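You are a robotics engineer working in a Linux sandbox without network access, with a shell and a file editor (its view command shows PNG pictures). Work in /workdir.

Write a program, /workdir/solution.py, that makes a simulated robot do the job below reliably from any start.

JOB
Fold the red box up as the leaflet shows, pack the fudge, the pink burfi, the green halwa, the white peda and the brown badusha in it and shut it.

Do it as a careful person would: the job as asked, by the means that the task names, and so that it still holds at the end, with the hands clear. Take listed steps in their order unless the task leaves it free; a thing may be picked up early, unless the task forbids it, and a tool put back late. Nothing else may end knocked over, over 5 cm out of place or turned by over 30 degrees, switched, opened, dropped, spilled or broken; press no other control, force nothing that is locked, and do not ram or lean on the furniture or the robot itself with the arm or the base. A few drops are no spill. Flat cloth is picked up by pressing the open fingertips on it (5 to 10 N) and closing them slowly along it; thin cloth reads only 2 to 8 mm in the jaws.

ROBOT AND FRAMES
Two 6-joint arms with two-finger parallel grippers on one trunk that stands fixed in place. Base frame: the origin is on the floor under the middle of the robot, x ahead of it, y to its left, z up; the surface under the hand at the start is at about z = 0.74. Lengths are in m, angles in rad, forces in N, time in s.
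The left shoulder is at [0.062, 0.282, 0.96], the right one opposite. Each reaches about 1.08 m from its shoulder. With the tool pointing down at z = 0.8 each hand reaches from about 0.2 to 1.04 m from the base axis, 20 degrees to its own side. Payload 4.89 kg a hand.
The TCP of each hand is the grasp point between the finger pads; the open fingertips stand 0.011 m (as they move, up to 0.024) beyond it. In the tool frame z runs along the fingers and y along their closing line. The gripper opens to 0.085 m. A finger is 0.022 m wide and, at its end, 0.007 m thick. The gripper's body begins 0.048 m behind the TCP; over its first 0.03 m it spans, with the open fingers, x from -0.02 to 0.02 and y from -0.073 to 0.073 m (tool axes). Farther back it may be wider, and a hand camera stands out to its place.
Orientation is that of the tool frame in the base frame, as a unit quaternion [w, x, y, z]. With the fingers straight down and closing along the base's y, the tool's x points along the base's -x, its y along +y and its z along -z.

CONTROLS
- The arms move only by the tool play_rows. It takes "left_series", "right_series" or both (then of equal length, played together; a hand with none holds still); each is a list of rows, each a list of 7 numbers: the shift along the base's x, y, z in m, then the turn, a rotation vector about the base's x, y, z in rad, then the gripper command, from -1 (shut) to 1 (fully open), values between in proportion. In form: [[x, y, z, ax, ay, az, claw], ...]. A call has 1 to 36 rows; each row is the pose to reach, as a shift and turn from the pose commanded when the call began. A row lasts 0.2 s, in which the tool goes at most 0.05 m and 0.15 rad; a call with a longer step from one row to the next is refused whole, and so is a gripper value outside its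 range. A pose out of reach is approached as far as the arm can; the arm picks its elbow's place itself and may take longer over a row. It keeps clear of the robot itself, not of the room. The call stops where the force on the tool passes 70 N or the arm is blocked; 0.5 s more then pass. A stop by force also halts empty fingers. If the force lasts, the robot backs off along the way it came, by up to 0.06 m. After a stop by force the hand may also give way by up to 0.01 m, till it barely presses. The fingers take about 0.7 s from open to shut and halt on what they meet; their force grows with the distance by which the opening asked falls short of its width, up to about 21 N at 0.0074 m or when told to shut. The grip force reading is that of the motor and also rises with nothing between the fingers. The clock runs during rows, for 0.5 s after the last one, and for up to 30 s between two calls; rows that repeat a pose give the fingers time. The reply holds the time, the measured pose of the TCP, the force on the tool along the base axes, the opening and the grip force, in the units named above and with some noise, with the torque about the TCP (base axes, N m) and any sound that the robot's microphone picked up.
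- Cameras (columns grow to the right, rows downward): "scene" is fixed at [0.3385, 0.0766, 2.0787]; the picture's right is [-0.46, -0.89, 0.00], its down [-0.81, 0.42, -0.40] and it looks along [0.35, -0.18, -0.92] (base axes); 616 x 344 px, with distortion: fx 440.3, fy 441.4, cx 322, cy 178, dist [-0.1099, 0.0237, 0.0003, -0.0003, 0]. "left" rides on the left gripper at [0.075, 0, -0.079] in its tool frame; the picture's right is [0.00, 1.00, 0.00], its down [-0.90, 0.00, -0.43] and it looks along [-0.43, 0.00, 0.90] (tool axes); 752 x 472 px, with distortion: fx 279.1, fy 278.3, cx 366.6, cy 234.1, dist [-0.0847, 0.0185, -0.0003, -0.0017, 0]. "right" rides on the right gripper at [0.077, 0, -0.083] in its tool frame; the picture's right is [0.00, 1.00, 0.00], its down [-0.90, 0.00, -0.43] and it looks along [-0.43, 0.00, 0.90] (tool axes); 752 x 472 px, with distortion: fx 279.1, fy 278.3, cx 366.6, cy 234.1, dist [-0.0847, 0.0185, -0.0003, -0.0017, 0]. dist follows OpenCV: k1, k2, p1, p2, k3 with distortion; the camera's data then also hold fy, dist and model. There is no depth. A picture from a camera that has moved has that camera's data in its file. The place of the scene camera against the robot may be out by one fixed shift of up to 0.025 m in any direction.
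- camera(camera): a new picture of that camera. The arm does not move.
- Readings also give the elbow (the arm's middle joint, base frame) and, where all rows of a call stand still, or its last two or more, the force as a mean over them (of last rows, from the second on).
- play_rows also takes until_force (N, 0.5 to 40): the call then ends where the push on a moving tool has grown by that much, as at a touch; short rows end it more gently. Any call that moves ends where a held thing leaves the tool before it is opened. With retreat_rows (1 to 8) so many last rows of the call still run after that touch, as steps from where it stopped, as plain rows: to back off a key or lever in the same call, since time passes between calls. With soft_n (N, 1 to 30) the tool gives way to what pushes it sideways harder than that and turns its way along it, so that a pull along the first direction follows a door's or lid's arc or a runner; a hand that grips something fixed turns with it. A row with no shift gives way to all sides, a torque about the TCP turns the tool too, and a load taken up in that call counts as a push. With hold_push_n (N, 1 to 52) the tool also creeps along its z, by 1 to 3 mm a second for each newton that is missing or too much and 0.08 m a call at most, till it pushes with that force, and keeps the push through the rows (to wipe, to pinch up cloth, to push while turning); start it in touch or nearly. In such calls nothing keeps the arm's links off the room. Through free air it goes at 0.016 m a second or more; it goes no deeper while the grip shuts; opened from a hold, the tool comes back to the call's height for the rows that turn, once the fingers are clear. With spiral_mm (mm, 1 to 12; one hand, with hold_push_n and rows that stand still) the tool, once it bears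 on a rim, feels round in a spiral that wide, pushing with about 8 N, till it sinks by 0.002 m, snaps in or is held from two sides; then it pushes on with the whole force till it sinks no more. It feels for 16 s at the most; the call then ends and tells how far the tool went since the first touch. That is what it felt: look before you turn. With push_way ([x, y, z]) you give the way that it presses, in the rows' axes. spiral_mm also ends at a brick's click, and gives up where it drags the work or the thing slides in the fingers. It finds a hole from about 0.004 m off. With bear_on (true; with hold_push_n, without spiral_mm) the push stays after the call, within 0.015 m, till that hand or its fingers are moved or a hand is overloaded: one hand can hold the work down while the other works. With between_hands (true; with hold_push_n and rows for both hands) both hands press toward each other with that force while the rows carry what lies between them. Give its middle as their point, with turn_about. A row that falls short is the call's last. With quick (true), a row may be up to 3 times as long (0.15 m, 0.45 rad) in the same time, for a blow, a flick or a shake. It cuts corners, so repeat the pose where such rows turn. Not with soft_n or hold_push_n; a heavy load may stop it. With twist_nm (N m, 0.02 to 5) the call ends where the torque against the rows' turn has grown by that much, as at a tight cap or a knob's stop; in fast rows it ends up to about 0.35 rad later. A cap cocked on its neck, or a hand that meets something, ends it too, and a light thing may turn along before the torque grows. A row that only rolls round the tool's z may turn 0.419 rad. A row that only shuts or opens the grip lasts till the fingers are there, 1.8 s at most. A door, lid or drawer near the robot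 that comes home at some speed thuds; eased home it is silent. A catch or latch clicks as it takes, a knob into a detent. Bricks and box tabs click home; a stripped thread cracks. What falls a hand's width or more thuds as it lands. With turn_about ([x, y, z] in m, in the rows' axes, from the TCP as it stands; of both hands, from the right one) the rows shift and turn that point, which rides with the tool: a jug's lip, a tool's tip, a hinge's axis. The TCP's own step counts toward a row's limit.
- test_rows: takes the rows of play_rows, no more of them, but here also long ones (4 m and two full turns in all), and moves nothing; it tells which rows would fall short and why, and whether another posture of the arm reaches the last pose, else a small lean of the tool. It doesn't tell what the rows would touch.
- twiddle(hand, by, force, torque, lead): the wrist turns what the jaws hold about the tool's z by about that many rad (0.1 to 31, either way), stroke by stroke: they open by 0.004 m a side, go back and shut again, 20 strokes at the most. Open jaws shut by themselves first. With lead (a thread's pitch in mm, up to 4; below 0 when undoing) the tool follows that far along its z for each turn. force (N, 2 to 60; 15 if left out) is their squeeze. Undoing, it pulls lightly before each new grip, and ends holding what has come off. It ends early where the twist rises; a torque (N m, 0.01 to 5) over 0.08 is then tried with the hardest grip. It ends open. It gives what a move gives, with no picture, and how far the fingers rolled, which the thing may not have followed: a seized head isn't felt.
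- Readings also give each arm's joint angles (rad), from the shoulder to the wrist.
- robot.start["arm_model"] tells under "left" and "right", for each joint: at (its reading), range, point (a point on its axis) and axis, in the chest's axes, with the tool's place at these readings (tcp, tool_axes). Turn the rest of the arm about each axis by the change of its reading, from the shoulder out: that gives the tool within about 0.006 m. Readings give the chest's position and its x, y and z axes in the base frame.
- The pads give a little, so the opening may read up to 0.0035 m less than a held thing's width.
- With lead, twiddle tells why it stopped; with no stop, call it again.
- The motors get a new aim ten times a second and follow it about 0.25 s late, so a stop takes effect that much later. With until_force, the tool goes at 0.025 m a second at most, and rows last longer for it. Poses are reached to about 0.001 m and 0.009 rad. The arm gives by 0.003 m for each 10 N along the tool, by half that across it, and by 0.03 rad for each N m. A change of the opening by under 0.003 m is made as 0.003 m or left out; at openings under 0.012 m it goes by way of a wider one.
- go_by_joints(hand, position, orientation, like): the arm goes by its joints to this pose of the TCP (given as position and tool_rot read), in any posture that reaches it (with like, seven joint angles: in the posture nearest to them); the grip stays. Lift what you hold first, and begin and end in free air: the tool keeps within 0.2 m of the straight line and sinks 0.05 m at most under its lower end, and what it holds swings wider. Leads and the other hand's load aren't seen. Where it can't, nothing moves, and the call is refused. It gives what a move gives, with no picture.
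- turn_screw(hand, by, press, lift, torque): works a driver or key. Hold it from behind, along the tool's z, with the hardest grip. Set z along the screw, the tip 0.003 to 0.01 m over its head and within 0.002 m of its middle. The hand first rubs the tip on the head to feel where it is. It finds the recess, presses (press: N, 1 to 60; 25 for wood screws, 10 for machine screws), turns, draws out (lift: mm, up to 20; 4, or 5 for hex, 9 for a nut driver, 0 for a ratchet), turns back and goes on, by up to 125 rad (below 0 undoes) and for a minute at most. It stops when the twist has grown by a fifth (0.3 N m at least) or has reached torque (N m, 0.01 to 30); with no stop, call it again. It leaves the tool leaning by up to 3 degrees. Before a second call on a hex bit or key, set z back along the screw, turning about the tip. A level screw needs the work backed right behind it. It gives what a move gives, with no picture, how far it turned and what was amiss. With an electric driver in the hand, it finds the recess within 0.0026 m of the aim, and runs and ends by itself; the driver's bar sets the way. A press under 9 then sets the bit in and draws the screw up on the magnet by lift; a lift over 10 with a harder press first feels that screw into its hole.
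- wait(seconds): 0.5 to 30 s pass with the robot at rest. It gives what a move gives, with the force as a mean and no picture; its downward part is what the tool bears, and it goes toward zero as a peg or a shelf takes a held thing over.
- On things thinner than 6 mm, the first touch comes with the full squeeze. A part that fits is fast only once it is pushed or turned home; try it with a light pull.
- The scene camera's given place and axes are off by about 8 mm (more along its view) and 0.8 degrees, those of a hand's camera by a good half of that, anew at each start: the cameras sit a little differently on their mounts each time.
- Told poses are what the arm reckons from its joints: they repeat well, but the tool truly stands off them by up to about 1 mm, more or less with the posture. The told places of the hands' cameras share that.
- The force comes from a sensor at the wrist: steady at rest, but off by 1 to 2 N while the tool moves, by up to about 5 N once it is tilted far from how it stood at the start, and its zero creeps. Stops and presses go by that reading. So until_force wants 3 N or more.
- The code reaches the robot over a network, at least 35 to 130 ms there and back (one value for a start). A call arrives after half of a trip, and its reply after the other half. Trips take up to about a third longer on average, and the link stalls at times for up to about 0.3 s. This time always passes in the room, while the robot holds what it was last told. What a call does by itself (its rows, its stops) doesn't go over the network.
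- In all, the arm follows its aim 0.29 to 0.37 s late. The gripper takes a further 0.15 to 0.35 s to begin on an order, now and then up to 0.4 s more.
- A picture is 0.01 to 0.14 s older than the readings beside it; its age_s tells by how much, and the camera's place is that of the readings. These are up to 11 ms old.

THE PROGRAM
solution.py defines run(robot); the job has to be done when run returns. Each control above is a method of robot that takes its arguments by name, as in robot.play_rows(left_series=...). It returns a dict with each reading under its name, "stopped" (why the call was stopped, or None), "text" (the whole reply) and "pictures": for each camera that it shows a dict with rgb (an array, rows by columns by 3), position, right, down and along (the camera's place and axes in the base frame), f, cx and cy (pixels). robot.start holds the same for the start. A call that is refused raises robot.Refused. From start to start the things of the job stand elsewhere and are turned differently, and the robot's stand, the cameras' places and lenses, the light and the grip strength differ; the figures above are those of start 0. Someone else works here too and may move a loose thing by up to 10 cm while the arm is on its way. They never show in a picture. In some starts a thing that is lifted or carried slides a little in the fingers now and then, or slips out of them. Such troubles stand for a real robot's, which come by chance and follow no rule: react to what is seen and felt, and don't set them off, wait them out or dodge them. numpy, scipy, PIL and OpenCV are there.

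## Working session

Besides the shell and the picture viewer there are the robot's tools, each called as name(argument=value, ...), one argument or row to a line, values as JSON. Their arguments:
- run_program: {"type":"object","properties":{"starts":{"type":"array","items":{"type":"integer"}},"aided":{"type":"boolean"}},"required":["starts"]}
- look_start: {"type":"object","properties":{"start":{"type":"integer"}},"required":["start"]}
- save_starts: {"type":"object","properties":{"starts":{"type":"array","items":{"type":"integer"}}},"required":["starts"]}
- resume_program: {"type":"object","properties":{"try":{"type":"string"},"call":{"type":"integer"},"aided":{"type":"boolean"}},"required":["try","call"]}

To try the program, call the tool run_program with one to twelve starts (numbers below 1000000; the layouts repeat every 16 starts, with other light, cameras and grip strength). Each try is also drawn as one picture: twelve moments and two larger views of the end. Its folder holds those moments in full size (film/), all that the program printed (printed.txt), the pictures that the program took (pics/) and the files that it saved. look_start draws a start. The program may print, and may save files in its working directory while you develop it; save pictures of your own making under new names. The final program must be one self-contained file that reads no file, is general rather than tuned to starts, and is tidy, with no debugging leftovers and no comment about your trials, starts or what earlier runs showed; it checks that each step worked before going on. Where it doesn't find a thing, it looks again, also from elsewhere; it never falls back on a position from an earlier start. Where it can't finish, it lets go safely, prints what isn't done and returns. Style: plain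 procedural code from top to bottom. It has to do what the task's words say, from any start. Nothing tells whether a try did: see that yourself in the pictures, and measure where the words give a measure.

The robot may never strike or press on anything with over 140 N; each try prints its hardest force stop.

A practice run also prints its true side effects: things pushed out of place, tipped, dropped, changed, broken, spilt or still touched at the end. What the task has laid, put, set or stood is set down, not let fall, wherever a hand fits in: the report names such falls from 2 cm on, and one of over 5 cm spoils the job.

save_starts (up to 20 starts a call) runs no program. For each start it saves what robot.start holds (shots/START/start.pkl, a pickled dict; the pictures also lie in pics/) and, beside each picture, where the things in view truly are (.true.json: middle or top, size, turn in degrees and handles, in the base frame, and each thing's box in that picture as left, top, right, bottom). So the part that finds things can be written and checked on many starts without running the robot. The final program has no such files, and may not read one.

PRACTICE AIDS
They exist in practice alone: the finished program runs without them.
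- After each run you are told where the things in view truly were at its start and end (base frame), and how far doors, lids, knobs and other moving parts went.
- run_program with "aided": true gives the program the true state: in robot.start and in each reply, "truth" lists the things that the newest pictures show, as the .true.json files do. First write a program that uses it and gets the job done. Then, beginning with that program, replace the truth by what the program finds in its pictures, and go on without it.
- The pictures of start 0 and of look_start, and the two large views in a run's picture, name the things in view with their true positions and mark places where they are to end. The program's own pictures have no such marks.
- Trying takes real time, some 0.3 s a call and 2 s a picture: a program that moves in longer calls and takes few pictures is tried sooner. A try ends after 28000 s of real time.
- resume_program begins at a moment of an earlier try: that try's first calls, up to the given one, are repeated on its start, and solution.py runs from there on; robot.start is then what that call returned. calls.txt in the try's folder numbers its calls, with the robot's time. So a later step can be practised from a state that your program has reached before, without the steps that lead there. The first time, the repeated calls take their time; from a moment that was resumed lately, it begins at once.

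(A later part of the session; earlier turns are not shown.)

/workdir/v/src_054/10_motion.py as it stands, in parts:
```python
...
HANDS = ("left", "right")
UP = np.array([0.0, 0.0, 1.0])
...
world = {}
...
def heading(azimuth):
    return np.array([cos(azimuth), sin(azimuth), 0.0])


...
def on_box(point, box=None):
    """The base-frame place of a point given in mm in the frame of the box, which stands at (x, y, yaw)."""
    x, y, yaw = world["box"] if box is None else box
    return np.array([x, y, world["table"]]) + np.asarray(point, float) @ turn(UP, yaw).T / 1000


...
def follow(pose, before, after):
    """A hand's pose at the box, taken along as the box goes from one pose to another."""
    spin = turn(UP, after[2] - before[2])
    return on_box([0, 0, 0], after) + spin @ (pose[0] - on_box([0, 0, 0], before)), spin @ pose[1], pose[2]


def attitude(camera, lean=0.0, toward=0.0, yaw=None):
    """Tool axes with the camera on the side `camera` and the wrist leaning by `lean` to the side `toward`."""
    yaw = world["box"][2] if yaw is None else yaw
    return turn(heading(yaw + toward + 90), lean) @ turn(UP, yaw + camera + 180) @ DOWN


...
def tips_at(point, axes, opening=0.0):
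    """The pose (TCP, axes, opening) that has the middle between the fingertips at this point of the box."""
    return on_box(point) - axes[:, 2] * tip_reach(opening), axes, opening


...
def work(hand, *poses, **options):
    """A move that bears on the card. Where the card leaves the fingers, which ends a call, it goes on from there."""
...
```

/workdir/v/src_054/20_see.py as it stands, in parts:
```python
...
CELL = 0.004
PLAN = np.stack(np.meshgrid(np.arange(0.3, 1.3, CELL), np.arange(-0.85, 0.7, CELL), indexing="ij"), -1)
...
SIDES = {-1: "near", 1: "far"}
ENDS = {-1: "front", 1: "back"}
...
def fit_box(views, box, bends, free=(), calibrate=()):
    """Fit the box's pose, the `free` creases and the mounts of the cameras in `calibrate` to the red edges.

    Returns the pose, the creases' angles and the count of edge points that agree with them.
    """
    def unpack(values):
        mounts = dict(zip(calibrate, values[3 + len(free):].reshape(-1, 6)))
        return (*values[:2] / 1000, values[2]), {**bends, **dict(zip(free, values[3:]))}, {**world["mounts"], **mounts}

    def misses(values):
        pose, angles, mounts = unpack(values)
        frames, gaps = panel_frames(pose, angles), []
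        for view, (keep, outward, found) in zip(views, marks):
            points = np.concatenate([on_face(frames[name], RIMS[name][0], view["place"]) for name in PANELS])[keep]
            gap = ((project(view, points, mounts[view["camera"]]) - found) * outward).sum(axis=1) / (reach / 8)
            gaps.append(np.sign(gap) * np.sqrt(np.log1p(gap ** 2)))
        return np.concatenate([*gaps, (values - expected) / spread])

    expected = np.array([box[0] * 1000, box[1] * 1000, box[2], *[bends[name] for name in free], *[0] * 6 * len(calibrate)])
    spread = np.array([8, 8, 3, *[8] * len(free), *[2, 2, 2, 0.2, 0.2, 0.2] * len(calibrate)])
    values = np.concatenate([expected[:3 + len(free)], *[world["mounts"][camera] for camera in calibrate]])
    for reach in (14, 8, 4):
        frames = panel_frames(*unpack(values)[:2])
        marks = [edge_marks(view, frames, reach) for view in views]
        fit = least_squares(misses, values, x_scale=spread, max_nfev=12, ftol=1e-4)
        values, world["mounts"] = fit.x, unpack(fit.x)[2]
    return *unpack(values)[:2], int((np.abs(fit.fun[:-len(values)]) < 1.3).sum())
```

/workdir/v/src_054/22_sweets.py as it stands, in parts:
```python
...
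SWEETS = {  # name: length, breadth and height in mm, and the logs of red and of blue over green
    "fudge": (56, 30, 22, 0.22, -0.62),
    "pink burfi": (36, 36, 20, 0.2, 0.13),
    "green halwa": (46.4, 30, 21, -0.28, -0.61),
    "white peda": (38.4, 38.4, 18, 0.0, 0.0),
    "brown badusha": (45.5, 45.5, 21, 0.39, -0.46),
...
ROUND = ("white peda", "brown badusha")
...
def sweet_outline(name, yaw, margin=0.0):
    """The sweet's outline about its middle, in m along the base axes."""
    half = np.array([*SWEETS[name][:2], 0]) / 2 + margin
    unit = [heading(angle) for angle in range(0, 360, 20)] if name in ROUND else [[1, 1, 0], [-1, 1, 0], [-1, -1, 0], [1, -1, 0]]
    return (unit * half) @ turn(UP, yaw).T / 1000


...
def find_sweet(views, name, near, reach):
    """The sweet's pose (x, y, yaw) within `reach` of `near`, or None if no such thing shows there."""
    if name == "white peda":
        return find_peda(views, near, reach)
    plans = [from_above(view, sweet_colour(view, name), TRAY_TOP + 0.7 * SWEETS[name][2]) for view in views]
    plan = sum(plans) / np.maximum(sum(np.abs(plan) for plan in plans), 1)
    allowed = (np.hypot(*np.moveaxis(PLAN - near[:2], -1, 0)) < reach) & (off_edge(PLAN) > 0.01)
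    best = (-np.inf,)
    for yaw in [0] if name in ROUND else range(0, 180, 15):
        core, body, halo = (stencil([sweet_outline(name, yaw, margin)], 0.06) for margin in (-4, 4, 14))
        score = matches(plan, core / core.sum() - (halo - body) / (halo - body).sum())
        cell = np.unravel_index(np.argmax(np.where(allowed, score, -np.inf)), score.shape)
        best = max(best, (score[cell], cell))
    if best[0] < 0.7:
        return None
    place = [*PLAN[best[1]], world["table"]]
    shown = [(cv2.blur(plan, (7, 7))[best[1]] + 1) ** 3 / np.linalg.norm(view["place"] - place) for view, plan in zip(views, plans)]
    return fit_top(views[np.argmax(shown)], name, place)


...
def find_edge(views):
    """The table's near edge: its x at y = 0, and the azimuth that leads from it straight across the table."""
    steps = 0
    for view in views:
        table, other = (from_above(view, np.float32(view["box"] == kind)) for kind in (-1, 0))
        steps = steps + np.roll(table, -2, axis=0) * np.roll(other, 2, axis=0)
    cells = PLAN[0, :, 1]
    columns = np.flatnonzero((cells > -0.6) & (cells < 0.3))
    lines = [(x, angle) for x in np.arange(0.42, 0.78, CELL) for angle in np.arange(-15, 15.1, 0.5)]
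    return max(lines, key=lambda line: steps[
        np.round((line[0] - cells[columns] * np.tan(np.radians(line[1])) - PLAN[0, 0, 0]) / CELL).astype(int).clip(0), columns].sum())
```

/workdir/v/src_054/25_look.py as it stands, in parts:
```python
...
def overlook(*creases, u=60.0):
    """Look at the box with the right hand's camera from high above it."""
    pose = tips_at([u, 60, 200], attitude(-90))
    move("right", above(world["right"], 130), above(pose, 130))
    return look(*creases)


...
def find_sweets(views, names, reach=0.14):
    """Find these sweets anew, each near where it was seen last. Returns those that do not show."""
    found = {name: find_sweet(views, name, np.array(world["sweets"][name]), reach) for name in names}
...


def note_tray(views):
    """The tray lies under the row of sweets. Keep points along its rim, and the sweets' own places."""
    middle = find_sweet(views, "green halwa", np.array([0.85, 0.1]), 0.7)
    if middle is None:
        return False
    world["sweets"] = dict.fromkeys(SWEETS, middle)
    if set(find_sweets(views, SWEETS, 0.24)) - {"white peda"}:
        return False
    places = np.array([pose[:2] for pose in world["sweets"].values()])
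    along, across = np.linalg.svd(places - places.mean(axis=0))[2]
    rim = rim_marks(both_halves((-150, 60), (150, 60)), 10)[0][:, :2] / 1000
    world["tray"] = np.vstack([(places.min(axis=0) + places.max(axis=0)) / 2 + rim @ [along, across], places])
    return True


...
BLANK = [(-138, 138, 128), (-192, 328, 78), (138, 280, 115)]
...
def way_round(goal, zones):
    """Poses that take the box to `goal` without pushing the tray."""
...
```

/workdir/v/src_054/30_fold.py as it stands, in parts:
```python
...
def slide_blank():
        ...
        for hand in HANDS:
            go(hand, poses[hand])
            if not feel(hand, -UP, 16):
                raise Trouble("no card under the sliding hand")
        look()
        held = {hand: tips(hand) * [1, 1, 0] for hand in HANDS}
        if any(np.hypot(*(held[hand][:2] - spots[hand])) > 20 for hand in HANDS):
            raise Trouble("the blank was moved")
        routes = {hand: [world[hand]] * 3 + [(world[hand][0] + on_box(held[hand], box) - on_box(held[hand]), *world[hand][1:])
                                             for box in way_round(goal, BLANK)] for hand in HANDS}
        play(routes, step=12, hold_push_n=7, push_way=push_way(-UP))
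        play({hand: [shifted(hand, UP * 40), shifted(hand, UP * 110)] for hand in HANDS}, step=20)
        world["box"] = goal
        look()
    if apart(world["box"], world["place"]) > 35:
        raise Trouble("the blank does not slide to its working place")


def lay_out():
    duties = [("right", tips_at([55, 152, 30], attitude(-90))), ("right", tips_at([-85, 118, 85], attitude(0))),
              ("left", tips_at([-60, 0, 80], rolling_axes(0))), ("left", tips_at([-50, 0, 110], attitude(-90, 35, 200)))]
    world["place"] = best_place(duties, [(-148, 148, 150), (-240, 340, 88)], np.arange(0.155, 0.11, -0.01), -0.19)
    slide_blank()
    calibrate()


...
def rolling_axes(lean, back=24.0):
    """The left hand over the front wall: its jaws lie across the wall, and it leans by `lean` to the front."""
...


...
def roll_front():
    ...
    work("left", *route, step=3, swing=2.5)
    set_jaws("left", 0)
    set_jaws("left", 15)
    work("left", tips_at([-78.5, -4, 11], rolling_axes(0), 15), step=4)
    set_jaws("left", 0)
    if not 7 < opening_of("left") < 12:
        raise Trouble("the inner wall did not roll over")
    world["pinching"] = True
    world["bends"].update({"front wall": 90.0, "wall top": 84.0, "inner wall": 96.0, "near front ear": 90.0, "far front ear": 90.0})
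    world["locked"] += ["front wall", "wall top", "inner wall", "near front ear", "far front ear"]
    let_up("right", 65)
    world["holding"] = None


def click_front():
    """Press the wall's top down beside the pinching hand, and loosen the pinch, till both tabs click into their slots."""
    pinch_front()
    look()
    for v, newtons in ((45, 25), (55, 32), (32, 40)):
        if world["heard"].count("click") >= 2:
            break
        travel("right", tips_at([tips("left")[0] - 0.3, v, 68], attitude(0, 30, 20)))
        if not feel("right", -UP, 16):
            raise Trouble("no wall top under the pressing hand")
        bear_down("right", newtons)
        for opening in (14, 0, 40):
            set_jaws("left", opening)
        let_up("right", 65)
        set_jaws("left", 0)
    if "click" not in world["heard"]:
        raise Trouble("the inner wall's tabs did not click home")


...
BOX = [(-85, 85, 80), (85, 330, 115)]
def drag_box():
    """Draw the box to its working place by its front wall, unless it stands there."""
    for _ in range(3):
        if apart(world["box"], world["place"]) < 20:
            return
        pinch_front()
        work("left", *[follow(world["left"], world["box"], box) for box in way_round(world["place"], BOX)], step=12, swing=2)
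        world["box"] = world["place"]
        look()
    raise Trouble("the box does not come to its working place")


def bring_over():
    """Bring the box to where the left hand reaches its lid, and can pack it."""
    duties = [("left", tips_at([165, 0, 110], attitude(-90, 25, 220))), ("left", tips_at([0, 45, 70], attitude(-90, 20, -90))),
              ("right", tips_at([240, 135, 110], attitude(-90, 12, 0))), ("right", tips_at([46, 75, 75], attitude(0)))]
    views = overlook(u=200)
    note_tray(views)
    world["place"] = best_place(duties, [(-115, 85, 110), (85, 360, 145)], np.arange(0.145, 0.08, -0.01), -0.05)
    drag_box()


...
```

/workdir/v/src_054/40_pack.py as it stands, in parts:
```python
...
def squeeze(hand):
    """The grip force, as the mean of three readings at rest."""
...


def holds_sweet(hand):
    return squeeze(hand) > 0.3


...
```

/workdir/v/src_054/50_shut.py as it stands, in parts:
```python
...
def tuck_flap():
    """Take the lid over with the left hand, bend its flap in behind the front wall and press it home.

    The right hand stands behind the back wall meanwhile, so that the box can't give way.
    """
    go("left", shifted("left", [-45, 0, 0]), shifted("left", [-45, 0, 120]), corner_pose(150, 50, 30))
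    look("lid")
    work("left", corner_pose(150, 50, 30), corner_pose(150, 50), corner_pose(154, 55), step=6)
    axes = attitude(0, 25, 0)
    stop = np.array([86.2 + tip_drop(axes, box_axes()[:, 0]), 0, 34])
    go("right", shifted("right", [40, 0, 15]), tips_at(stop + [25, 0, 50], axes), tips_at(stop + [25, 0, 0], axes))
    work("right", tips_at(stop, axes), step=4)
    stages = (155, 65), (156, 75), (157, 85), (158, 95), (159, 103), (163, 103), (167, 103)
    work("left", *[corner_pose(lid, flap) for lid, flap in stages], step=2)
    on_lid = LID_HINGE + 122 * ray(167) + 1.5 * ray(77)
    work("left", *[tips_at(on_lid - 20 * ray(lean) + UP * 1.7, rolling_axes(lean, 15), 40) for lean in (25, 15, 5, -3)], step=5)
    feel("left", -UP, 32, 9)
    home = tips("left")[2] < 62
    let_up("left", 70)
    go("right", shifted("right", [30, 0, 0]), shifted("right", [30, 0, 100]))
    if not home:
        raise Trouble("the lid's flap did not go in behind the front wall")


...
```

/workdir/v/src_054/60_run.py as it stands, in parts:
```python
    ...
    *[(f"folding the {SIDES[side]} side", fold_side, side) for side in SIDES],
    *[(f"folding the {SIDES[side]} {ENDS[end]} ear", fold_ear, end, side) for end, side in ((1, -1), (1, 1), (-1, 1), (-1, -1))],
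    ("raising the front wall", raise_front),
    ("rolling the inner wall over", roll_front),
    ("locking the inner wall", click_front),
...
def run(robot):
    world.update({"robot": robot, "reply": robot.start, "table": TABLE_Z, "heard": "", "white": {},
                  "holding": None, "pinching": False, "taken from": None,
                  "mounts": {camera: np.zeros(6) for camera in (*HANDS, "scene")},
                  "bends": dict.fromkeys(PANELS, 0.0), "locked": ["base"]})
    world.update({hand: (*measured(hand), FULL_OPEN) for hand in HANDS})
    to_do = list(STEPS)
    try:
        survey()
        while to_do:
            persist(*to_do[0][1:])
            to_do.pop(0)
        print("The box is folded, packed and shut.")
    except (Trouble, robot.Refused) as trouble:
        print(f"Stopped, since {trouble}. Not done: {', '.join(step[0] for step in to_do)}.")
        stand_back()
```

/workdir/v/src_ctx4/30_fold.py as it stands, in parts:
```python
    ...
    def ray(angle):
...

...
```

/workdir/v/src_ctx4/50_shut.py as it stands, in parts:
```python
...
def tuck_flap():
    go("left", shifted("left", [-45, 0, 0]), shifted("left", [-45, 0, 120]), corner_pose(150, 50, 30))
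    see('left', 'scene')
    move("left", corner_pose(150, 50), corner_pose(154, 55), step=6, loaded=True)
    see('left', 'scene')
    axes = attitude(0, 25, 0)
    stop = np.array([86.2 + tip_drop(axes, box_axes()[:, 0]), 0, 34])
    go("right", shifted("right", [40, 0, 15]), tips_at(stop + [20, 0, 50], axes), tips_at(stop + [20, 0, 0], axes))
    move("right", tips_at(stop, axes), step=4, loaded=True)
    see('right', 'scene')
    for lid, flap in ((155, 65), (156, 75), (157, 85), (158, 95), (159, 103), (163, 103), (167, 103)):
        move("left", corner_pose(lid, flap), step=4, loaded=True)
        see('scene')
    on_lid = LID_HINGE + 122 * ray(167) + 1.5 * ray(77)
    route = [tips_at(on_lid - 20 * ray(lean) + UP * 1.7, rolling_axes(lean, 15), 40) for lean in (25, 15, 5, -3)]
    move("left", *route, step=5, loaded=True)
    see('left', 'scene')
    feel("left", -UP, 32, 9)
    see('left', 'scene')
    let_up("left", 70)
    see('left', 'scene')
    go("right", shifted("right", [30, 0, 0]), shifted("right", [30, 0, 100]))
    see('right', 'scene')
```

```bash
cd /workdir && python3 - <<'E'
import re
def sub(f, a, b):
    s = open(f).read(); assert s.count(a) == 1, (f, a, s.count(a)); open(f, 'w').write(s.replace(a, b))
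sub('src/25_look.py', '''    world["sweets"] = dict.fromkeys(SWEETS, middle)
    if set(find_sweets(views, SWEETS, 0.24)) - {"white peda"}:
        return False
    places = np.array([pose[:2] for pose in world["sweets"].values()])
''', '''    found = {name: find_sweet(views, name, np.array(middle), 0.24) for name in SWEETS}
    if not all(pose or name == "white peda" for name, pose in found.items()):
        return False
    world["sweets"] = {name: pose or world["sweets"].get(name, middle) for name, pose in found.items()}
    places = np.array([pose[:2] for pose in world["sweets"].values()])
''')
sub('src/60_run.py', '''"heard": "", "white": {},''', '''"heard": "", "white": {}, "sweets": {},''')
sub('src/40_pack.py', '''    return squeeze(hand) > 0.3''', '''    return any(squeeze(hand) > 0.22 for _ in range(2))''')
sub('src/22_sweets.py', '(38.4, 38.4, 18,', '(38.7, 38.7, 18,')
E
awk 'length > 120 {print FILENAME": "FNR": "length}' src/*.py; cat dev/exp.py; cat dev/resume.py; cat dev/dry.py | head -60
```

```text
src/20_see.py: 225: 123
src/22_sweets.py: 28: 129
src/22_sweets.py: 89: 132
src/22_sweets.py: 109: 134
src/30_fold.py: 62: 126
src/30_fold.py: 74: 121
src/30_fold.py: 252: 132
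src/30_fold.py: 259: 122
src/30_fold.py: 299: 125
src/30_fold.py: 307: 127
src/50_shut.py: 50: 128
src/60_run.py: 8: 129

LAST = 99
def patch(): pass
import sys,glob,pickle,re
# resume.py -> fresh run; resume.py RUN STEP [CALL] -> dev/state.py with the world as saved before that step (or at CALL); prints the call
if len(sys.argv)<2: open('/workdir/dev/state.py','w').write('\nSTATE = None; OFFSET = 0\n'); sys.exit()
d=glob.glob('/workdir/runs/'+sys.argv[1])[0]
n=int(sys.argv[3]) if len(sys.argv)>3 else int(re.search(r'^STEP %s .*call (\d+)'%sys.argv[2],open(d+'/log.txt').read(),re.M).group(1))
w=pickle.load(open(d+'/w%03d.pkl'%n,'rb')); w['step']=int(sys.argv[2])
open('/workdir/dev/state.py','w').write('\nSTATE = %r; OFFSET = %d\n' % (pickle.dumps(w),n))
print(d.split('/')[-1],'call',n)
"""Dry run of the whole job against a stub robot: catches coding slips and illegal rows."""
import ast, glob, pickle, sys, numpy as np
from scipy.spatial.transform import Rotation as R
src=''.join(open(f).read() for f in sorted(glob.glob('/workdir/src/*.py')))
class T(ast.NodeTransformer):
    def visit_Raise(s,n):
        return ast.copy_location(ast.Expr(ast.Call(ast.Name('WOULD',ast.Load()),[n.exc],[])),n) if n.exc else n
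G={'WOULD':lambda e: seen.add(str(e)[:40])}; seen=set()
exec(compile(ast.fix_missing_locations(T().visit(ast.parse(src))),'sol','exec'),G)
start=pickle.load(open('/workdir/shots/%s/start.pkl'%(sys.argv[1] if len(sys.argv)>1 else 0),'rb'))
class Robot:
    class Refused(Exception): pass
    def __init__(s):
        s.start=start; s.r=dict(start); s.n=0; s.rows=0
    def camera(s,camera): s.n+=1; return {'pictures':{camera:start['pictures'][camera]},'text':''}
    def play_rows(s,**k):
        s.n+=1; r=dict(s.r,stopped='touch' if 'until_force' in k and s.n%7 else None,text='click')
        assert len({len(v) for h,v in k.items() if h.endswith('series')})==1
        for h in ('left','right'):
            if h+'_series' not in k: continue
            a=np.array(k[h+'_series']); assert 1<=len(a)<=36 and np.isfinite(a).all(); s.rows+=len(a)
            z=np.vstack([np.zeros(7),a]); assert np.linalg.norm(np.diff(z[:,:3],axis=0),axis=1).max()<=.05
            assert (R.from_rotvec(z[1:,3:6])*R.from_rotvec(z[:-1,3:6]).inv()).magnitude().max()<=.15
            w,x,y,zz=r[h+'_tool_rot']; q=(R.from_rotvec(a[-1,3:6])*R.from_quat([x,y,zz,w])).as_quat()
            r[h+'_position']=np.array(r[h+'_position'])+a[-1,:3]; r[h+'_tool_rot']=[q[3],*q[:3]]
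            r[h+'_grip_width']=max((a[-1,6]+1)/2*.085,0.009); r[h+'_finger_force']=4.0; r[h+'_ft_force']=[9.,0,3]
        s.r=r; return r
    def wait(s,seconds): s.n+=1; return s.r
real=G['look']; count=[0]
def look(*c):
    count[0]+=1
    if count[0]%25==1:
        keep=dict(G['world']['bends']),G['world']['box']; v=real(*c); G['world']['bends'],G['world']['box']=keep; look.v=v
    return look.v
G['look']=look
fs=G['find_sweets']
G['find_sweets']=lambda v,n,*a: [fs(v,n,*a) if len(n)>1 else 0,[]][1]
r=Robot(); G['run'](r); print(r.n,'calls',r.rows,'rows',len(seen),'checks tripped')
```

```bash
cd /workdir && cp -r src v/src_054b && python3 - <<'E'
def sub(f, a, b):
    f = 'src/' + f; s = open(f).read(); assert s.count(a) == 1, (f, a, s.count(a)); open(f, 'w').write(s.replace(a, b))
sub('20_see.py', '''    expected = np.array([box[0] * 1000, box[1] * 1000, box[2], *[bends[name] for name in free], *[0] * 6 * len(calibrate)])
''', '''    shape = [box[0] * 1000, box[1] * 1000, box[2], *[bends[name] for name in free]]
    expected = np.concatenate([shape, np.zeros(6 * len(calibrate))])
''')
sub('20_see.py', '''np.concatenate([expected[:3 + len(free)], *[world''', '''np.concatenate([shape, *[world''')
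sub('22_sweets.py', '''    unit = [heading(angle) for angle in range(0, 360, 20)] if name in ROUND else [[1, 1, 0], [-1, 1, 0], [-1, -1, 0], [1, -1, 0]]
''', '''    square = [[1, 1, 0], [-1, 1, 0], [-1, -1, 0], [1, -1, 0]]
    unit = [heading(angle) for angle in range(0, 360, 20)] if name in ROUND else square
''')
sub('22_sweets.py', '''    shown = [(cv2.blur(plan, (7, 7))[best[1]] + 1) ** 3 / np.linalg.norm(view["place"] - place) for view, plan in zip(views, plans)]
''', '''    shown = [(cv2.blur(plan, (7, 7))[best[1]] + 1) ** 3 / np.linalg.norm(view["place"] - place)
             for view, plan in zip(views, plans)]
''')
sub('22_sweets.py', '''    cells = PLAN[0, :, 1]
    columns = np.flatnonzero((cells > -0.6) & (cells < 0.3))
    lines = [(x, angle) for x in np.arange(0.42, 0.78, CELL) for angle in np.arange(-15, 15.1, 0.5)]
    return max(lines, key=lambda line: steps[
        np.round((line[0] - cells[columns] * np.tan(np.radians(line[1])) - PLAN[0, 0, 0]) / CELL).astype(int).clip(0), columns].sum())
''', '''    columns = np.flatnonzero((PLAN[0, :, 1] > -0.6) & (PLAN[0, :, 1] < 0.3))

    def steps_along(line):
        x = line[0] - PLAN[0, columns, 1] * np.tan(np.radians(line[1]))
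        return steps[np.round((x - PLAN[0, 0, 0]) / CELL).astype(int).clip(0), columns].sum()

    lines = [(x, angle) for x in np.arange(0.42, 0.78, CELL) for angle in np.arange(-15, 15.1, 0.5)]
    return max(lines, key=steps_along)
''')
sub('30_fold.py', '''        routes = {hand: [world[hand]] * 3 + [(world[hand][0] + on_box(held[hand], box) - on_box(held[hand]), *world[hand][1:])
                                             for box in way_round(goal, BLANK)] for hand in HANDS}
''', '''        stations = [world["box"]] * 3 + way_round(goal, BLANK)
        routes = {hand: [(world[hand][0] + on_box(held[hand], box) - on_box(held[hand]), *world[hand][1:])
                         for box in stations] for hand in HANDS}
''')
sub('30_fold.py', '''    duties = [("right", tips_at([55, 152, 30], attitude(-90))), ("right", tips_at([-85, 118, 85], attitude(0))),
              ("left", tips_at([-60, 0, 80], rolling_axes(0))), ("left", tips_at([-50, 0, 110], attitude(-90, 35, 200)))]
''', '''    """Slide the blank to where both hands reach all that is to be folded."""
    duties = [("right", tips_at([55, 152, 30], attitude(-90))),
              ("right", tips_at([-85, 118, 85], attitude(0))),
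              ("left", tips_at([-60, 0, 80], rolling_axes(0))),
              ("left", tips_at([-50, 0, 110], attitude(-90, 35, 200)))]
''')
sub('30_fold.py', '''    world["bends"].update({"front wall": 90.0, "wall top": 84.0, "inner wall": 96.0, "near front ear": 90.0, "far front ear": 90.0})
    world["locked"] += ["front wall", "wall top", "inner wall", "near front ear", "far front ear"]
''', '''    rolled = {"front wall": 90.0, "wall top": 84.0, "inner wall": 96.0, "near front ear": 90.0, "far front ear": 90.0}
    world["bends"].update(rolled)
    world["locked"].extend(rolled)
''')
sub('30_fold.py', '''"""Press the wall's top down beside the pinching hand, and loosen the pinch, till both tabs click into their slots."""''',
 '''"""Press the wall's top down beside the pinching hand, and loosen the pinch, till both tabs click home."""''')
sub('30_fold.py', '''        work("left", *[follow(world["left"], world["box"], box) for box in way_round(world["place"], BOX)], step=12, swing=2)
''', '''        route = [follow(world["left"], world["box"], box) for box in way_round(world["place"], BOX)]
        work("left", *route, step=12, swing=2)
''')
sub('30_fold.py', '''    duties = [("left", tips_at([165, 0, 110], attitude(-90, 25, 220))), ("left", tips_at([0, 45, 70], attitude(-90, 20, -90))),
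              ("right", tips_at([240, 135, 110], attitude(-90, 12, 0))), ("right", tips_at([46, 75, 75], attitude(0)))]
    views = overlook(u=200)
    note_tray(views)
''', '''    duties = [("left", tips_at([165, 0, 110], attitude(-90, 25, 220))),
              ("left", tips_at([0, 45, 70], attitude(-90, 20, -90))),
              ("right", tips_at([240, 135, 110], attitude(-90, 12, 0))),
              ("right", tips_at([46, 75, 75], attitude(0)))]
    note_tray(overlook(u=200))
''')
sub('50_shut.py', '''    work("left", *[tips_at(on_lid - 20 * ray(lean) + UP * 1.7, rolling_axes(lean, 15), 40) for lean in (25, 15, 5, -3)], step=5)
''', '''    route = [tips_at(on_lid - 20 * ray(lean) + UP * 1.7, rolling_axes(lean, 15), 40) for lean in (25, 15, 5, -3)]
    work("left", *route, step=5)
''')
sub('60_run.py', '''    *[(f"folding the {SIDES[side]} {ENDS[end]} ear", fold_ear, end, side) for end, side in ((1, -1), (1, 1), (-1, 1), (-1, -1))],
''', '''    *[(f"folding the {SIDES[side]} {ENDS[end]} ear", fold_ear, end, side)
      for end, side in ((1, -1), (1, 1), (-1, 1), (-1, -1))],
''')
E
awk 'length > 120 {print FILENAME": "FNR": "length}' src/*.py; python3 dev/resume.py; ./mk.sh; python3 dev/dry.py 10; python3 -m pyflakes --version 2>/dev/null
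```

```text
1543 solution.py
The box is folded, packed and shut.
417 calls 2505 rows 4 checks tripped
```

run_program(
  starts=[26,27,28,29,30,31],
  aided=true,
)

```text
start 26: the program ran to its end; ended at 885 s after 559 calls; force stops 0; side effects: none; picture: runs/055_start26/film.png
truly, at the start (base frame, m): red box middle [0.822, -0.221, 0.741], turned -162.0 degrees; fudge middle [1.013, 0.158, 0.755], turned 110.0 degrees; red box inside top [0.822, -0.223, 0.743], turned -162.0 degrees; pink burfi middle [0.961, 0.136, 0.754], turned 103.0 degrees; green halwa middle [0.906, 0.125, 0.754], turned 109.0 degrees; white peda middle [0.854, 0.102, 0.753], turned 107.0 degrees; brown badusha middle [0.799, 0.091, 0.754], turned 107.0 degrees; red box right front ear middle [0.692, -0.149, 0.741], turned to -0.0 degrees (shut 90.0, open 0.0); red box right side middle [0.725, -0.252, 0.741], turned to -0.0 degrees (shut 90.0, open 0.0); red box right back ear middle [0.757, -0.354, 0.741], turned to 0.0 degrees (shut 90.0, open 0.0); red box front wall middle [0.789, -0.119, 0.741], turned to -0.0 degrees (shut 90.0, open 0.0); red box wall top middle [0.781, -0.091, 0.741], turned to -0.0 degrees (shut 90.0, open 0.0); red box inner wall middle [0.772, -0.064, 0.741], turned to 0.0 degrees (shut 90.0, open 0.0); steel sweet tray middle [0.906, 0.122, 0.745], turned 107.0 degrees; red box back wall middle [0.854, -0.323, 0.741], turned to -0.0 degrees (shut 90.0, open 0.0); red box right lid wing middle [0.799, -0.451, 0.741], turned to 0.0 degrees (shut 90.0, open 0.0)
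truly, at the end (base frame, m): red box inside top [0.74, -0.074, 0.743], turned -176.0 degrees; red box back wall middle [0.747, -0.155, 0.767], turned to 87.6 degrees (shut 90.0, open 0.0); red box wall top middle [0.734, 0.006, 0.793], turned to 89.0 degrees (shut 90.0, open 0.0); red box lid middle [0.741, -0.08, 0.79], turned to 94.3 degrees (shut 90.0, open 0.0); red box front wall middle [0.734, 0.009, 0.767], turned to 89.4 degrees (shut 90.0, open 0.0); steel sweet tray middle [0.906, 0.122, 0.745], turned 107.0 degrees; red box inner wall middle [0.734, 0.002, 0.767], turned to 90.2 degrees (shut 90.0, open 0.0); red box lid flap middle [0.735, -0.003, 0.766], turned to 85.4 degrees (shut 90.0, open 0.0); red box right lid wing middle [0.668, -0.083, 0.77], turned to 89.2 degrees (shut 90.0, open 0.0); red box right front ear middle [0.687, 0.002, 0.767], turned to 89.6 degrees (shut 90.0, open 0.0); red box right side middle [0.664, -0.079, 0.767], turned to 89.6 degrees (shut 90.0, open 0.0); red box left lid wing middle [0.813, -0.071, 0.77], turned to 89.4 degrees (shut 90.0, open 0.0); red box left side middle [0.817, -0.067, 0.767], turned to 89.7 degrees (shut 90.0, open 0.0)
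truly, parts that move: red box right front ear turns from 90 (shut) to 0 (open) degrees: -0 at the start, -28.3 to 155.7 on the way, 89.6 at the end; red box right side turns from 90 (shut) to 0 (open) degrees: -0 at the start, -0 to 147.8 on the way, 89.6 at the end; red box right back ear turns from 90 (shut) to 0 (open) degrees: 0 at the start, -28.3 to 172 on the way, 89.4 at the end; red box front wall turns from 90 (shut) to 0 (open) degrees: -0 at the start, -0.1 to 90.7 on the way, 89.4 at the end; red box wall top turns from 90 (shut) to 0 (open) degrees: -0 at the start, -0.1 to 90.3 on the way, 89 at the end; red box inner wall turns from 90 (shut) to 0 (open) degrees: 0 at the start, 0 to 133.8 on the way, 90.2 at the end; red box back wall turns from 90 (shut) to 0 (open) degrees: -0 at the start, -0.7 to 90.5 on the way, 87.6 at the end; red box right lid wing turns from 90 (shut) to 0 (open) degrees: 0 at the start, 0 to 172 on the way, 89.2 at the end
The box is folded, packed and shut.

start 27: the program ran to its end; ended at 965 s after 600 calls; force stops 0; side effects: none; picture: runs/055_start27/film.png
truly, at the start (base frame, m): red box middle [0.704, -0.08, 0.741], turned -147.0 degrees; fudge middle [0.701, 0.335, 0.755], turned -105.0 degrees; red box inside top [0.705, -0.081, 0.743], turned -147.0 degrees; pink burfi middle [0.757, 0.323, 0.754], turned -112.0 degrees; green halwa middle [0.808, 0.3, 0.754], turned -106.0 degrees; white peda middle [0.863, 0.288, 0.753], turned -108.0 degrees; brown badusha middle [0.914, 0.265, 0.754], turned -108.0 degrees; red box right side middle [0.619, -0.135, 0.741], turned to -0.0 degrees (shut 90.0, open 0.0); red box right front ear middle [0.56, -0.045, 0.741], turned to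 -0.0 degrees (shut 90.0, open 0.0); red box right back ear middle [0.677, -0.225, 0.741], turned to 0.0 degrees (shut 90.0, open 0.0); steel sweet tray middle [0.81, 0.302, 0.745], turned -108.0 degrees; red box front wall middle [0.646, 0.01, 0.741], turned to -0.0 degrees (shut 90.0, open 0.0); red box wall top middle [0.63, 0.035, 0.741], turned to -0.0 degrees (shut 90.0, open 0.0); red box inner wall middle [0.615, 0.059, 0.741], turned to 0.0 degrees (shut 90.0, open 0.0); red box back wall middle [0.763, -0.17, 0.741], turned to -0.0 degrees (shut 90.0, open 0.0); red box right lid wing middle [0.743, -0.308, 0.741], turned to 0.0 degrees (shut 90.0, open 0.0)
truly, at the end (base frame, m): red box middle [0.633, -0.046, 0.741], turned -178.0 degrees; red box inside top [0.633, -0.048, 0.743], turned -178.0 degrees; red box left back ear middle [0.684, -0.122, 0.767], turned to 89.4 degrees (shut 90.0, open 0.0); red box back wall middle [0.636, -0.129, 0.767], turned to 87.6 degrees (shut 90.0, open 0.0); red box wall top middle [0.63, 0.032, 0.792], turned to 91.4 degrees (shut 90.0, open 0.0); steel sweet tray middle [0.81, 0.302, 0.745], turned -108.0 degrees; red box lid middle [0.633, -0.053, 0.79], turned to 94.2 degrees (shut 90.0, open 0.0); red box front wall middle [0.63, 0.036, 0.767], turned to 89.4 degrees (shut 90.0, open 0.0); red box left lid wing middle [0.705, -0.048, 0.77], turned to 89.6 degrees (shut 90.0, open 0.0); red box inner wall middle [0.63, 0.029, 0.767], turned to 87.8 degrees (shut 90.0, open 0.0); red box lid flap middle [0.63, 0.024, 0.767], turned to 85.5 degrees (shut 90.0, open 0.0); red box left side middle [0.71, -0.043, 0.767], turned to 89.6 degrees (shut 90.0, open 0.0); red box right lid wing middle [0.561, -0.053,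 0.77], turned to 89.5 degrees (shut 90.0, open 0.0)
truly, parts that move: red box right side turns from 90 (shut) to 0 (open) degrees: -0 at the start, -0 to 148.1 on the way, 89.6 at the end; red box right front ear turns from 90 (shut) to 0 (open) degrees: -0 at the start, -28.6 to 156.2 on the way, 89.6 at the end; red box right back ear turns from 90 (shut) to 0 (open) degrees: 0 at the start, -28.6 to 172 on the way, 89.4 at the end; red box front wall turns from 90 (shut) to 0 (open) degrees: -0 at the start, -0.1 to 90.7 on the way, 89.4 at the end; red box wall top turns from 90 (shut) to 0 (open) degrees: -0 at the start, -0.1 to 92.8 on the way, 91.4 at the end; red box inner wall turns from 90 (shut) to 0 (open) degrees: 0 at the start, 0 to 133.9 on the way, 87.8 at the end; red box back wall turns from 90 (shut) to 0 (open) degrees: -0 at the start, -1 to 90.5 on the way, 87.6 at the end; red box right lid wing turns from 90 (shut) to 0 (open) degrees: 0 at the start, 0 to 172 on the way, 89.5 at the end
The box is folded, packed and shut.

start 28: the program ran to its end; ended at 964 s after 599 calls; force stops 0; side effects: none; picture: runs/055_start28/film.png
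truly, at the start (base frame, m): red box middle [0.823, -0.153, 0.741], turned -160.0 degrees; fudge middle [0.887, 0.328, 0.755], turned 151.0 degrees; red box inside top [0.823, -0.154, 0.743], turned -160.0 degrees; pink burfi middle [0.863, 0.277, 0.754], turned 144.0 degrees; green halwa middle [0.829, 0.233, 0.754], turned 150.0 degrees; white peda middle [0.804, 0.182, 0.753], turned 148.0 degrees; brown badusha middle [0.77, 0.137, 0.754], turned 148.0 degrees; red box right front ear middle [0.69, -0.087, 0.741], turned to -0.0 degrees (shut 90.0, open 0.0); red box right side middle [0.727, -0.188, 0.741], turned to -0.0 degrees (shut 90.0, open 0.0); red box front wall middle [0.786, -0.052, 0.741], turned to -0.0 degrees (shut 90.0, open 0.0); red box wall top middle [0.776, -0.025, 0.741], turned to -0.0 degrees (shut 90.0, open 0.0); red box inner wall middle [0.766, 0.002, 0.741], turned to 0.0 degrees (shut 90.0, open 0.0); red box right back ear middle [0.764, -0.288, 0.741], turned to 0.0 degrees (shut 90.0, open 0.0); steel sweet tray middle [0.831, 0.23, 0.745], turned 148.0 degrees; red box back wall middle [0.86, -0.253, 0.741], turned to -0.0 degrees (shut 90.0, open 0.0); red box left front ear middle [0.881, -0.017, 0.741], turned to -0.0 degrees (shut 90.0, open 0.0)
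truly, at the end (base frame, m): red box middle [0.799, -0.047, 0.741], turned -178.0 degrees; red box inside top [0.799, -0.048, 0.743], turned -178.0 degrees; red box wall top middle [0.797, 0.032, 0.792], turned to 92.2 degrees (shut 90.0, open 0.0); red box front wall middle [0.796, 0.035, 0.767], turned to 89.4 degrees (shut 90.0, open 0.0); red box inner wall middle [0.797, 0.028, 0.767], turned to 87.0 degrees (shut 90.0, open 0.0); red box right back ear middle [0.754, -0.127, 0.767], turned to 89.5 degrees (shut 90.0, open 0.0); red box lid flap middle [0.797, 0.024, 0.766], turned to 85.3 degrees (shut 90.0, open 0.0); steel sweet tray middle [0.831, 0.23, 0.745], turned 148.0 degrees; red box back wall middle [0.802, -0.129, 0.767], turned to 87.6 degrees (shut 90.0, open 0.0); red box lid middle [0.799, -0.054, 0.79], turned to 94.4 degrees (shut 90.0, open 0.0); red box right lid wing middle [0.727, -0.053, 0.77], turned to 89.3 degrees (shut 90.0, open 0.0); red box right side middle [0.723, -0.049, 0.767], turned to 90.4 degrees (shut 90.0, open 0.0); red box left lid wing middle [0.871, -0.049, 0.77], turned to 89.4 degrees (shut 90.0, open 0.0); red box left side middle [0.876, -0.044, 0.767], turned to 89.9 degrees (shut 90.0, open 0.0)
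truly, parts that move: red box right front ear turns from 90 (shut) to 0 (open) degrees: -0 at the start, -27.1 to 154.8 on the way, 89.6 at the end; red box right side turns from 90 (shut) to 0 (open) degrees: -0 at the start, -0 to 147.2 on the way, 90.4 at the end; red box front wall turns from 90 (shut) to 0 (open) degrees: -0 at the start, -0.1 to 90.7 on the way, 89.4 at the end; red box wall top turns from 90 (shut) to 0 (open) degrees: -0 at the start, -0.1 to 93.4 on the way, 92.2 at the end; red box inner wall turns from 90 (shut) to 0 (open) degrees: 0 at the start, 0 to 133.3 on the way, 87 at the end; red box right back ear turns from 90 (shut) to 0 (open) degrees: 0 at the start, -27.1 to 172 on the way, 89.5 at the end; red box back wall turns from 90 (shut) to 0 (open) degrees: -0 at the start, -1.2 to 90.5 on the way, 87.6 at the end; red box left front ear turns from 90 (shut) to 0 (open) degrees: -0 at the start, -24.3 to 154.1 on the way, 89.6 at the end
The box is folded, packed and shut.

start 29: the program ran to its end; ended at 841 s after 528 calls; force stops 0; side effects: none; picture: runs/055_start29/film.png
truly, at the start (base frame, m): red box middle [0.688, -0.304, 0.741], turned 158.0 degrees; fudge middle [0.904, 0.141, 0.755], turned 126.0 degrees; red box inside top [0.687, -0.305, 0.743], turned 158.0 degrees; pink burfi middle [0.861, 0.105, 0.754], turned 119.0 degrees; green halwa middle [0.81, 0.08, 0.754], turned 125.0 degrees; white peda middle [0.767, 0.044, 0.753], turned 123.0 degrees; brown badusha middle [0.716, 0.019, 0.754], turned 123.0 degrees; red box right side middle [0.593, -0.265, 0.741], turned to -0.0 degrees (shut 90.0, open 0.0); red box right back ear middle [0.553, -0.363, 0.741], turned to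 0.0 degrees (shut 90.0, open 0.0); red box right front ear middle [0.635, -0.165, 0.741], turned to -0.0 degrees (shut 90.0, open 0.0); red box back wall middle [0.647, -0.403, 0.741], turned to -0.0 degrees (shut 90.0, open 0.0); red box right lid wing middle [0.522, -0.465, 0.741], turned to 0.0 degrees (shut 90.0, open 0.0); red box front wall middle [0.729, -0.205, 0.741], turned to -0.0 degrees (shut 90.0, open 0.0); red box lid middle [0.608, -0.497, 0.741], turned to -0.0 degrees (shut 90.0, open 0.0); red box wall top middle [0.74, -0.178, 0.741], turned to -0.0 degrees (shut 90.0, open 0.0); red box left side middle [0.782, -0.343, 0.741], turned to -0.0 degrees (shut 90.0, open 0.0)
truly, at the end (base frame, m): red box inside top [0.7, -0.169, 0.743], turned 176.0 degrees; red box lid middle [0.7, -0.175, 0.79], turned to 94.2 degrees (shut 90.0, open 0.0); red box back wall middle [0.694, -0.25, 0.767], turned to 87.6 degrees (shut 90.0, open 0.0); red box left lid wing middle [0.772, -0.178, 0.77], turned to 89.3 degrees (shut 90.0, open 0.0); red box left side middle [0.777, -0.174, 0.767], turned to 89.6 degrees (shut 90.0, open 0.0); red box wall top middle [0.706, -0.089, 0.792], turned to 91.1 degrees (shut 90.0, open 0.0); red box right lid wing middle [0.628, -0.167, 0.77], turned to 88.9 degrees (shut 90.0, open 0.0); red box right side middle [0.624, -0.162, 0.767], turned to 89.6 degrees (shut 90.0, open 0.0); steel sweet tray middle [0.811, 0.077, 0.745], turned 123.0 degrees; red box lid flap middle [0.705, -0.098, 0.767], turned to 85.5 degrees (shut 90.0, open 0.0); red box inner wall middle [0.706, -0.093, 0.767], turned to 88.1 degrees (shut 90.0, open 0.0); red box front wall middle [0.706, -0.086, 0.767], turned to 89.4 degrees (shut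 90.0, open 0.0)
truly, parts that move: red box right side turns from 90 (shut) to 0 (open) degrees: -0 at the start, -0 to 147.7 on the way, 89.6 at the end; red box right back ear turns from 90 (shut) to 0 (open) degrees: 0 at the start, -28.1 to 172 on the way, 89.4 at the end; red box right front ear turns from 90 (shut) to 0 (open) degrees: -0 at the start, -28.1 to 154.7 on the way, 89.6 at the end; red box back wall turns from 90 (shut) to 0 (open) degrees: -0 at the start, -1 to 90.5 on the way, 87.6 at the end; red box right lid wing turns from 90 (shut) to 0 (open) degrees: 0 at the start, 0 to 172 on the way, 88.9 at the end; red box front wall turns from 90 (shut) to 0 (open) degrees: -0 at the start, -0.1 to 90.7 on the way, 89.4 at the end; red box lid turns from 90 (shut) to 0 (open) degrees: -0 at the start, -4 to 94.2 on the way, 94.2 at the end; red box wall top turns from 90 (shut) to 0 (open) degrees: -0 at the start, -0.1 to 92.4 on the way, 91.1 at the end
The box is folded, packed and shut.

start 30: the program ran to its end; ended at 886 s after 572 calls; force stops 0; side effects: none; picture: runs/055_start30/film.png
truly, at the start (base frame, m): red box middle [0.867, -0.215, 0.741], turned -172.0 degrees; fudge middle [0.753, 0.047, 0.755], turned -8.0 degrees; red box inside top [0.867, -0.216, 0.743], turned -172.0 degrees; pink burfi middle [0.758, 0.103, 0.754], turned -15.0 degrees; green halwa middle [0.774, 0.157, 0.754], turned -9.0 degrees; white peda middle [0.779, 0.213, 0.753], turned -11.0 degrees; brown badusha middle [0.796, 0.267, 0.754], turned -11.0 degrees; red box right back ear middle [0.781, -0.334, 0.741], turned to 0.0 degrees (shut 90.0, open 0.0); red box right side middle [0.766, -0.229, 0.741], turned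 to -0.0 degrees (shut 90.0, open 0.0); red box right lid wing middle [0.806, -0.438, 0.741], turned to 0.0 degrees (shut 90.0, open 0.0); red box back wall middle [0.882, -0.321, 0.741], turned to -0.0 degrees (shut 90.0, open 0.0); red box lid middle [0.896, -0.422, 0.741], turned to 0.0 degrees (shut 90.0, open 0.0); red box right front ear middle [0.751, -0.122, 0.741], turned to -0.0 degrees (shut 90.0, open 0.0); red box left back ear middle [0.983, -0.306, 0.741], turned to 0.0 degrees (shut 90.0, open 0.0); red box front wall middle [0.852, -0.108, 0.741], turned to -0.0 degrees (shut 90.0, open 0.0); red box lid flap middle [0.909, -0.518, 0.741], turned to 0.0 degrees (shut 90.0, open 0.0)
truly, at the end (base frame, m): red box inside top [0.759, -0.108, 0.743], turned 179.0 degrees; red box back wall middle [0.757, -0.188, 0.767], turned to 87.6 degrees (shut 90.0, open 0.0); red box lid middle [0.759, -0.113, 0.79], turned to 94.3 degrees (shut 90.0, open 0.0); steel sweet tray middle [0.772, 0.158, 0.745], turned -11.0 degrees; red box wall top middle [0.761, -0.027, 0.792], turned to 92.5 degrees (shut 90.0, open 0.0); red box right lid wing middle [0.687, -0.109, 0.77], turned to 89.3 degrees (shut 90.0, open 0.0); red box right side middle [0.683, -0.104, 0.767], turned to 89.7 degrees (shut 90.0, open 0.0); red box left lid wing middle [0.832, -0.112, 0.77], turned to 89.1 degrees (shut 90.0, open 0.0); red box left side middle [0.836, -0.108, 0.767], turned to 89.8 degrees (shut 90.0, open 0.0); red box front wall middle [0.761, -0.024, 0.767], turned to 89.5 degrees (shut 90.0, open 0.0); red box inner wall middle [0.761, -0.031, 0.767], turned to 86.7 degrees (shut 90.0, open 0.0); red box lid flap middle [0.761, -0.036, 0.766], turned to 85.4 degrees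 (shut 90.0, open 0.0)
truly, parts that move: red box right back ear turns from 90 (shut) to 0 (open) degrees: 0 at the start, -26.9 to 172 on the way, 89.5 at the end; red box right side turns from 90 (shut) to 0 (open) degrees: -0 at the start, -0 to 147.3 on the way, 89.7 at the end; red box right lid wing turns from 90 (shut) to 0 (open) degrees: 0 at the start, 0 to 172 on the way, 89.3 at the end; red box back wall turns from 90 (shut) to 0 (open) degrees: -0 at the start, -0.7 to 90.5 on the way, 87.6 at the end; red box lid turns from 90 (shut) to 0 (open) degrees: 0 at the start, 0 to 94.3 on the way, 94.3 at the end; red box right front ear turns from 90 (shut) to 0 (open) degrees: -0 at the start, -26.9 to 153.5 on the way, 89.6 at the end; red box left back ear turns from 90 (shut) to 0 (open) degrees: 0 at the start, -23.3 to 172 on the way, 90.8 at the end; red box front wall turns from 90 (shut) to 0 (open) degrees: -0 at the start, -0.2 to 90.7 on the way, 89.5 at the end
The box is folded, packed and shut.

start 31: the program ran to its end; ended at 848 s after 536 calls; force stops 0; side effects: none; picture: runs/055_start31/film.png
truly, at the start (base frame, m): red box middle [0.743, -0.096, 0.741], turned -160.0 degrees; fudge middle [0.869, 0.125, 0.755], turned -11.0 degrees; red box inside top [0.744, -0.098, 0.743], turned -160.0 degrees; pink burfi middle [0.877, 0.181, 0.754], turned -18.0 degrees; green halwa middle [0.897, 0.234, 0.754], turned -12.0 degrees; white peda middle [0.905, 0.289, 0.753], turned -14.0 degrees; brown badusha middle [0.925, 0.342, 0.754], turned -14.0 degrees; red box right side middle [0.647, -0.131, 0.741], turned to -0.0 degrees (shut 90.0, open 0.0); red box right back ear middle [0.684, -0.232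, 0.741], turned to 0.0 degrees (shut 90.0, open 0.0); red box right front ear middle [0.611, -0.03, 0.741], turned to -0.0 degrees (shut 90.0, open 0.0); red box back wall middle [0.78, -0.197, 0.741], turned to -0.0 degrees (shut 90.0, open 0.0); red box right lid wing middle [0.73, -0.328, 0.741], turned to 0.0 degrees (shut 90.0, open 0.0); red box front wall middle [0.707, 0.004, 0.741], turned to -0.0 degrees (shut 90.0, open 0.0); red box wall top middle [0.697, 0.032, 0.741], turned to -0.0 degrees (shut 90.0, open 0.0); red box lid middle [0.815, -0.293, 0.741], turned to 0.0 degrees (shut 90.0, open 0.0); steel sweet tray middle [0.894, 0.235, 0.745], turned -14.0 degrees
truly, at the end (base frame, m): red box middle [0.726, -0.049, 0.741], turned -175.0 degrees; fudge middle [0.725, -0.05, 0.754], turned 95.0 degrees; red box inside top [0.726, -0.051, 0.743], turned -175.0 degrees; pink burfi middle [0.731, -0.101, 0.753], turned -176.0 degrees; green halwa middle [0.723, -0.005, 0.753], turned -176.0 degrees; white peda middle [0.905, 0.29, 0.753], turned -14.0 degrees; brown badusha middle [0.925, 0.343, 0.754], turned -14.0 degrees; red box lid flap middle [0.748, -0.303, 0.876], turned to 47.8 degrees (shut 90.0, open 0.0); red box right lid wing middle [0.67, -0.235, 0.83], turned to 89.9 degrees (shut 90.0, open 0.0); red box left lid wing middle [0.813, -0.222, 0.83], turned to 90.7 degrees (shut 90.0, open 0.0); red box lid middle [0.743, -0.237, 0.812], turned to 1.1 degrees (shut 90.0, open 0.0); red box wall top middle [0.719, 0.029, 0.792], turned to 91.3 degrees (shut 90.0, open 0.0); red box right back ear middle [0.685, -0.131, 0.767], turned to 91.0 degrees (shut 90.0, open 0.0); red box back wall middle [0.735, -0.152, 0.755], turned to 33.0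 degrees (shut 90.0, open 0.0); red box left back ear middle [0.781, -0.123, 0.767], turned to 91.0 degrees (shut 90.0, open 0.0); red box front wall middle [0.719, 0.032, 0.767], turned to 89.4 degrees (shut 90.0, open 0.0)
truly, parts that move: red box right side turns from 90 (shut) to 0 (open) degrees: -0 at the start, -0 to 147.7 on the way, 89.6 at the end; red box right back ear turns from 90 (shut) to 0 (open) degrees: 0 at the start, -28.1 to 172 on the way, 91 at the end; red box right front ear turns from 90 (shut) to 0 (open) degrees: -0 at the start, -28.1 to 155.2 on the way, 89.6 at the end; red box back wall turns from 90 (shut) to 0 (open) degrees: -0 at the start, -0.3 to 33 on the way, 33 at the end; red box right lid wing turns from 90 (shut) to 0 (open) degrees: 0 at the start, 0 to 172 on the way, 89.9 at the end; red box front wall turns from 90 (shut) to 0 (open) degrees: -0 at the start, -0.1 to 90.7 on the way, 89.4 at the end; red box wall top turns from 90 (shut) to 0 (open) degrees: -0 at the start, -0.1 to 92.6 on the way, 91.3 at the end; red box lid turns from 90 (shut) to 0 (open) degrees: 0 at the start, -0.3 to 16.9 on the way, 1.1 at the end
Stopped, since the fingers met something beside the white peda. Not done: packing the white peda, packing the brown badusha, shutting the lid.
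```

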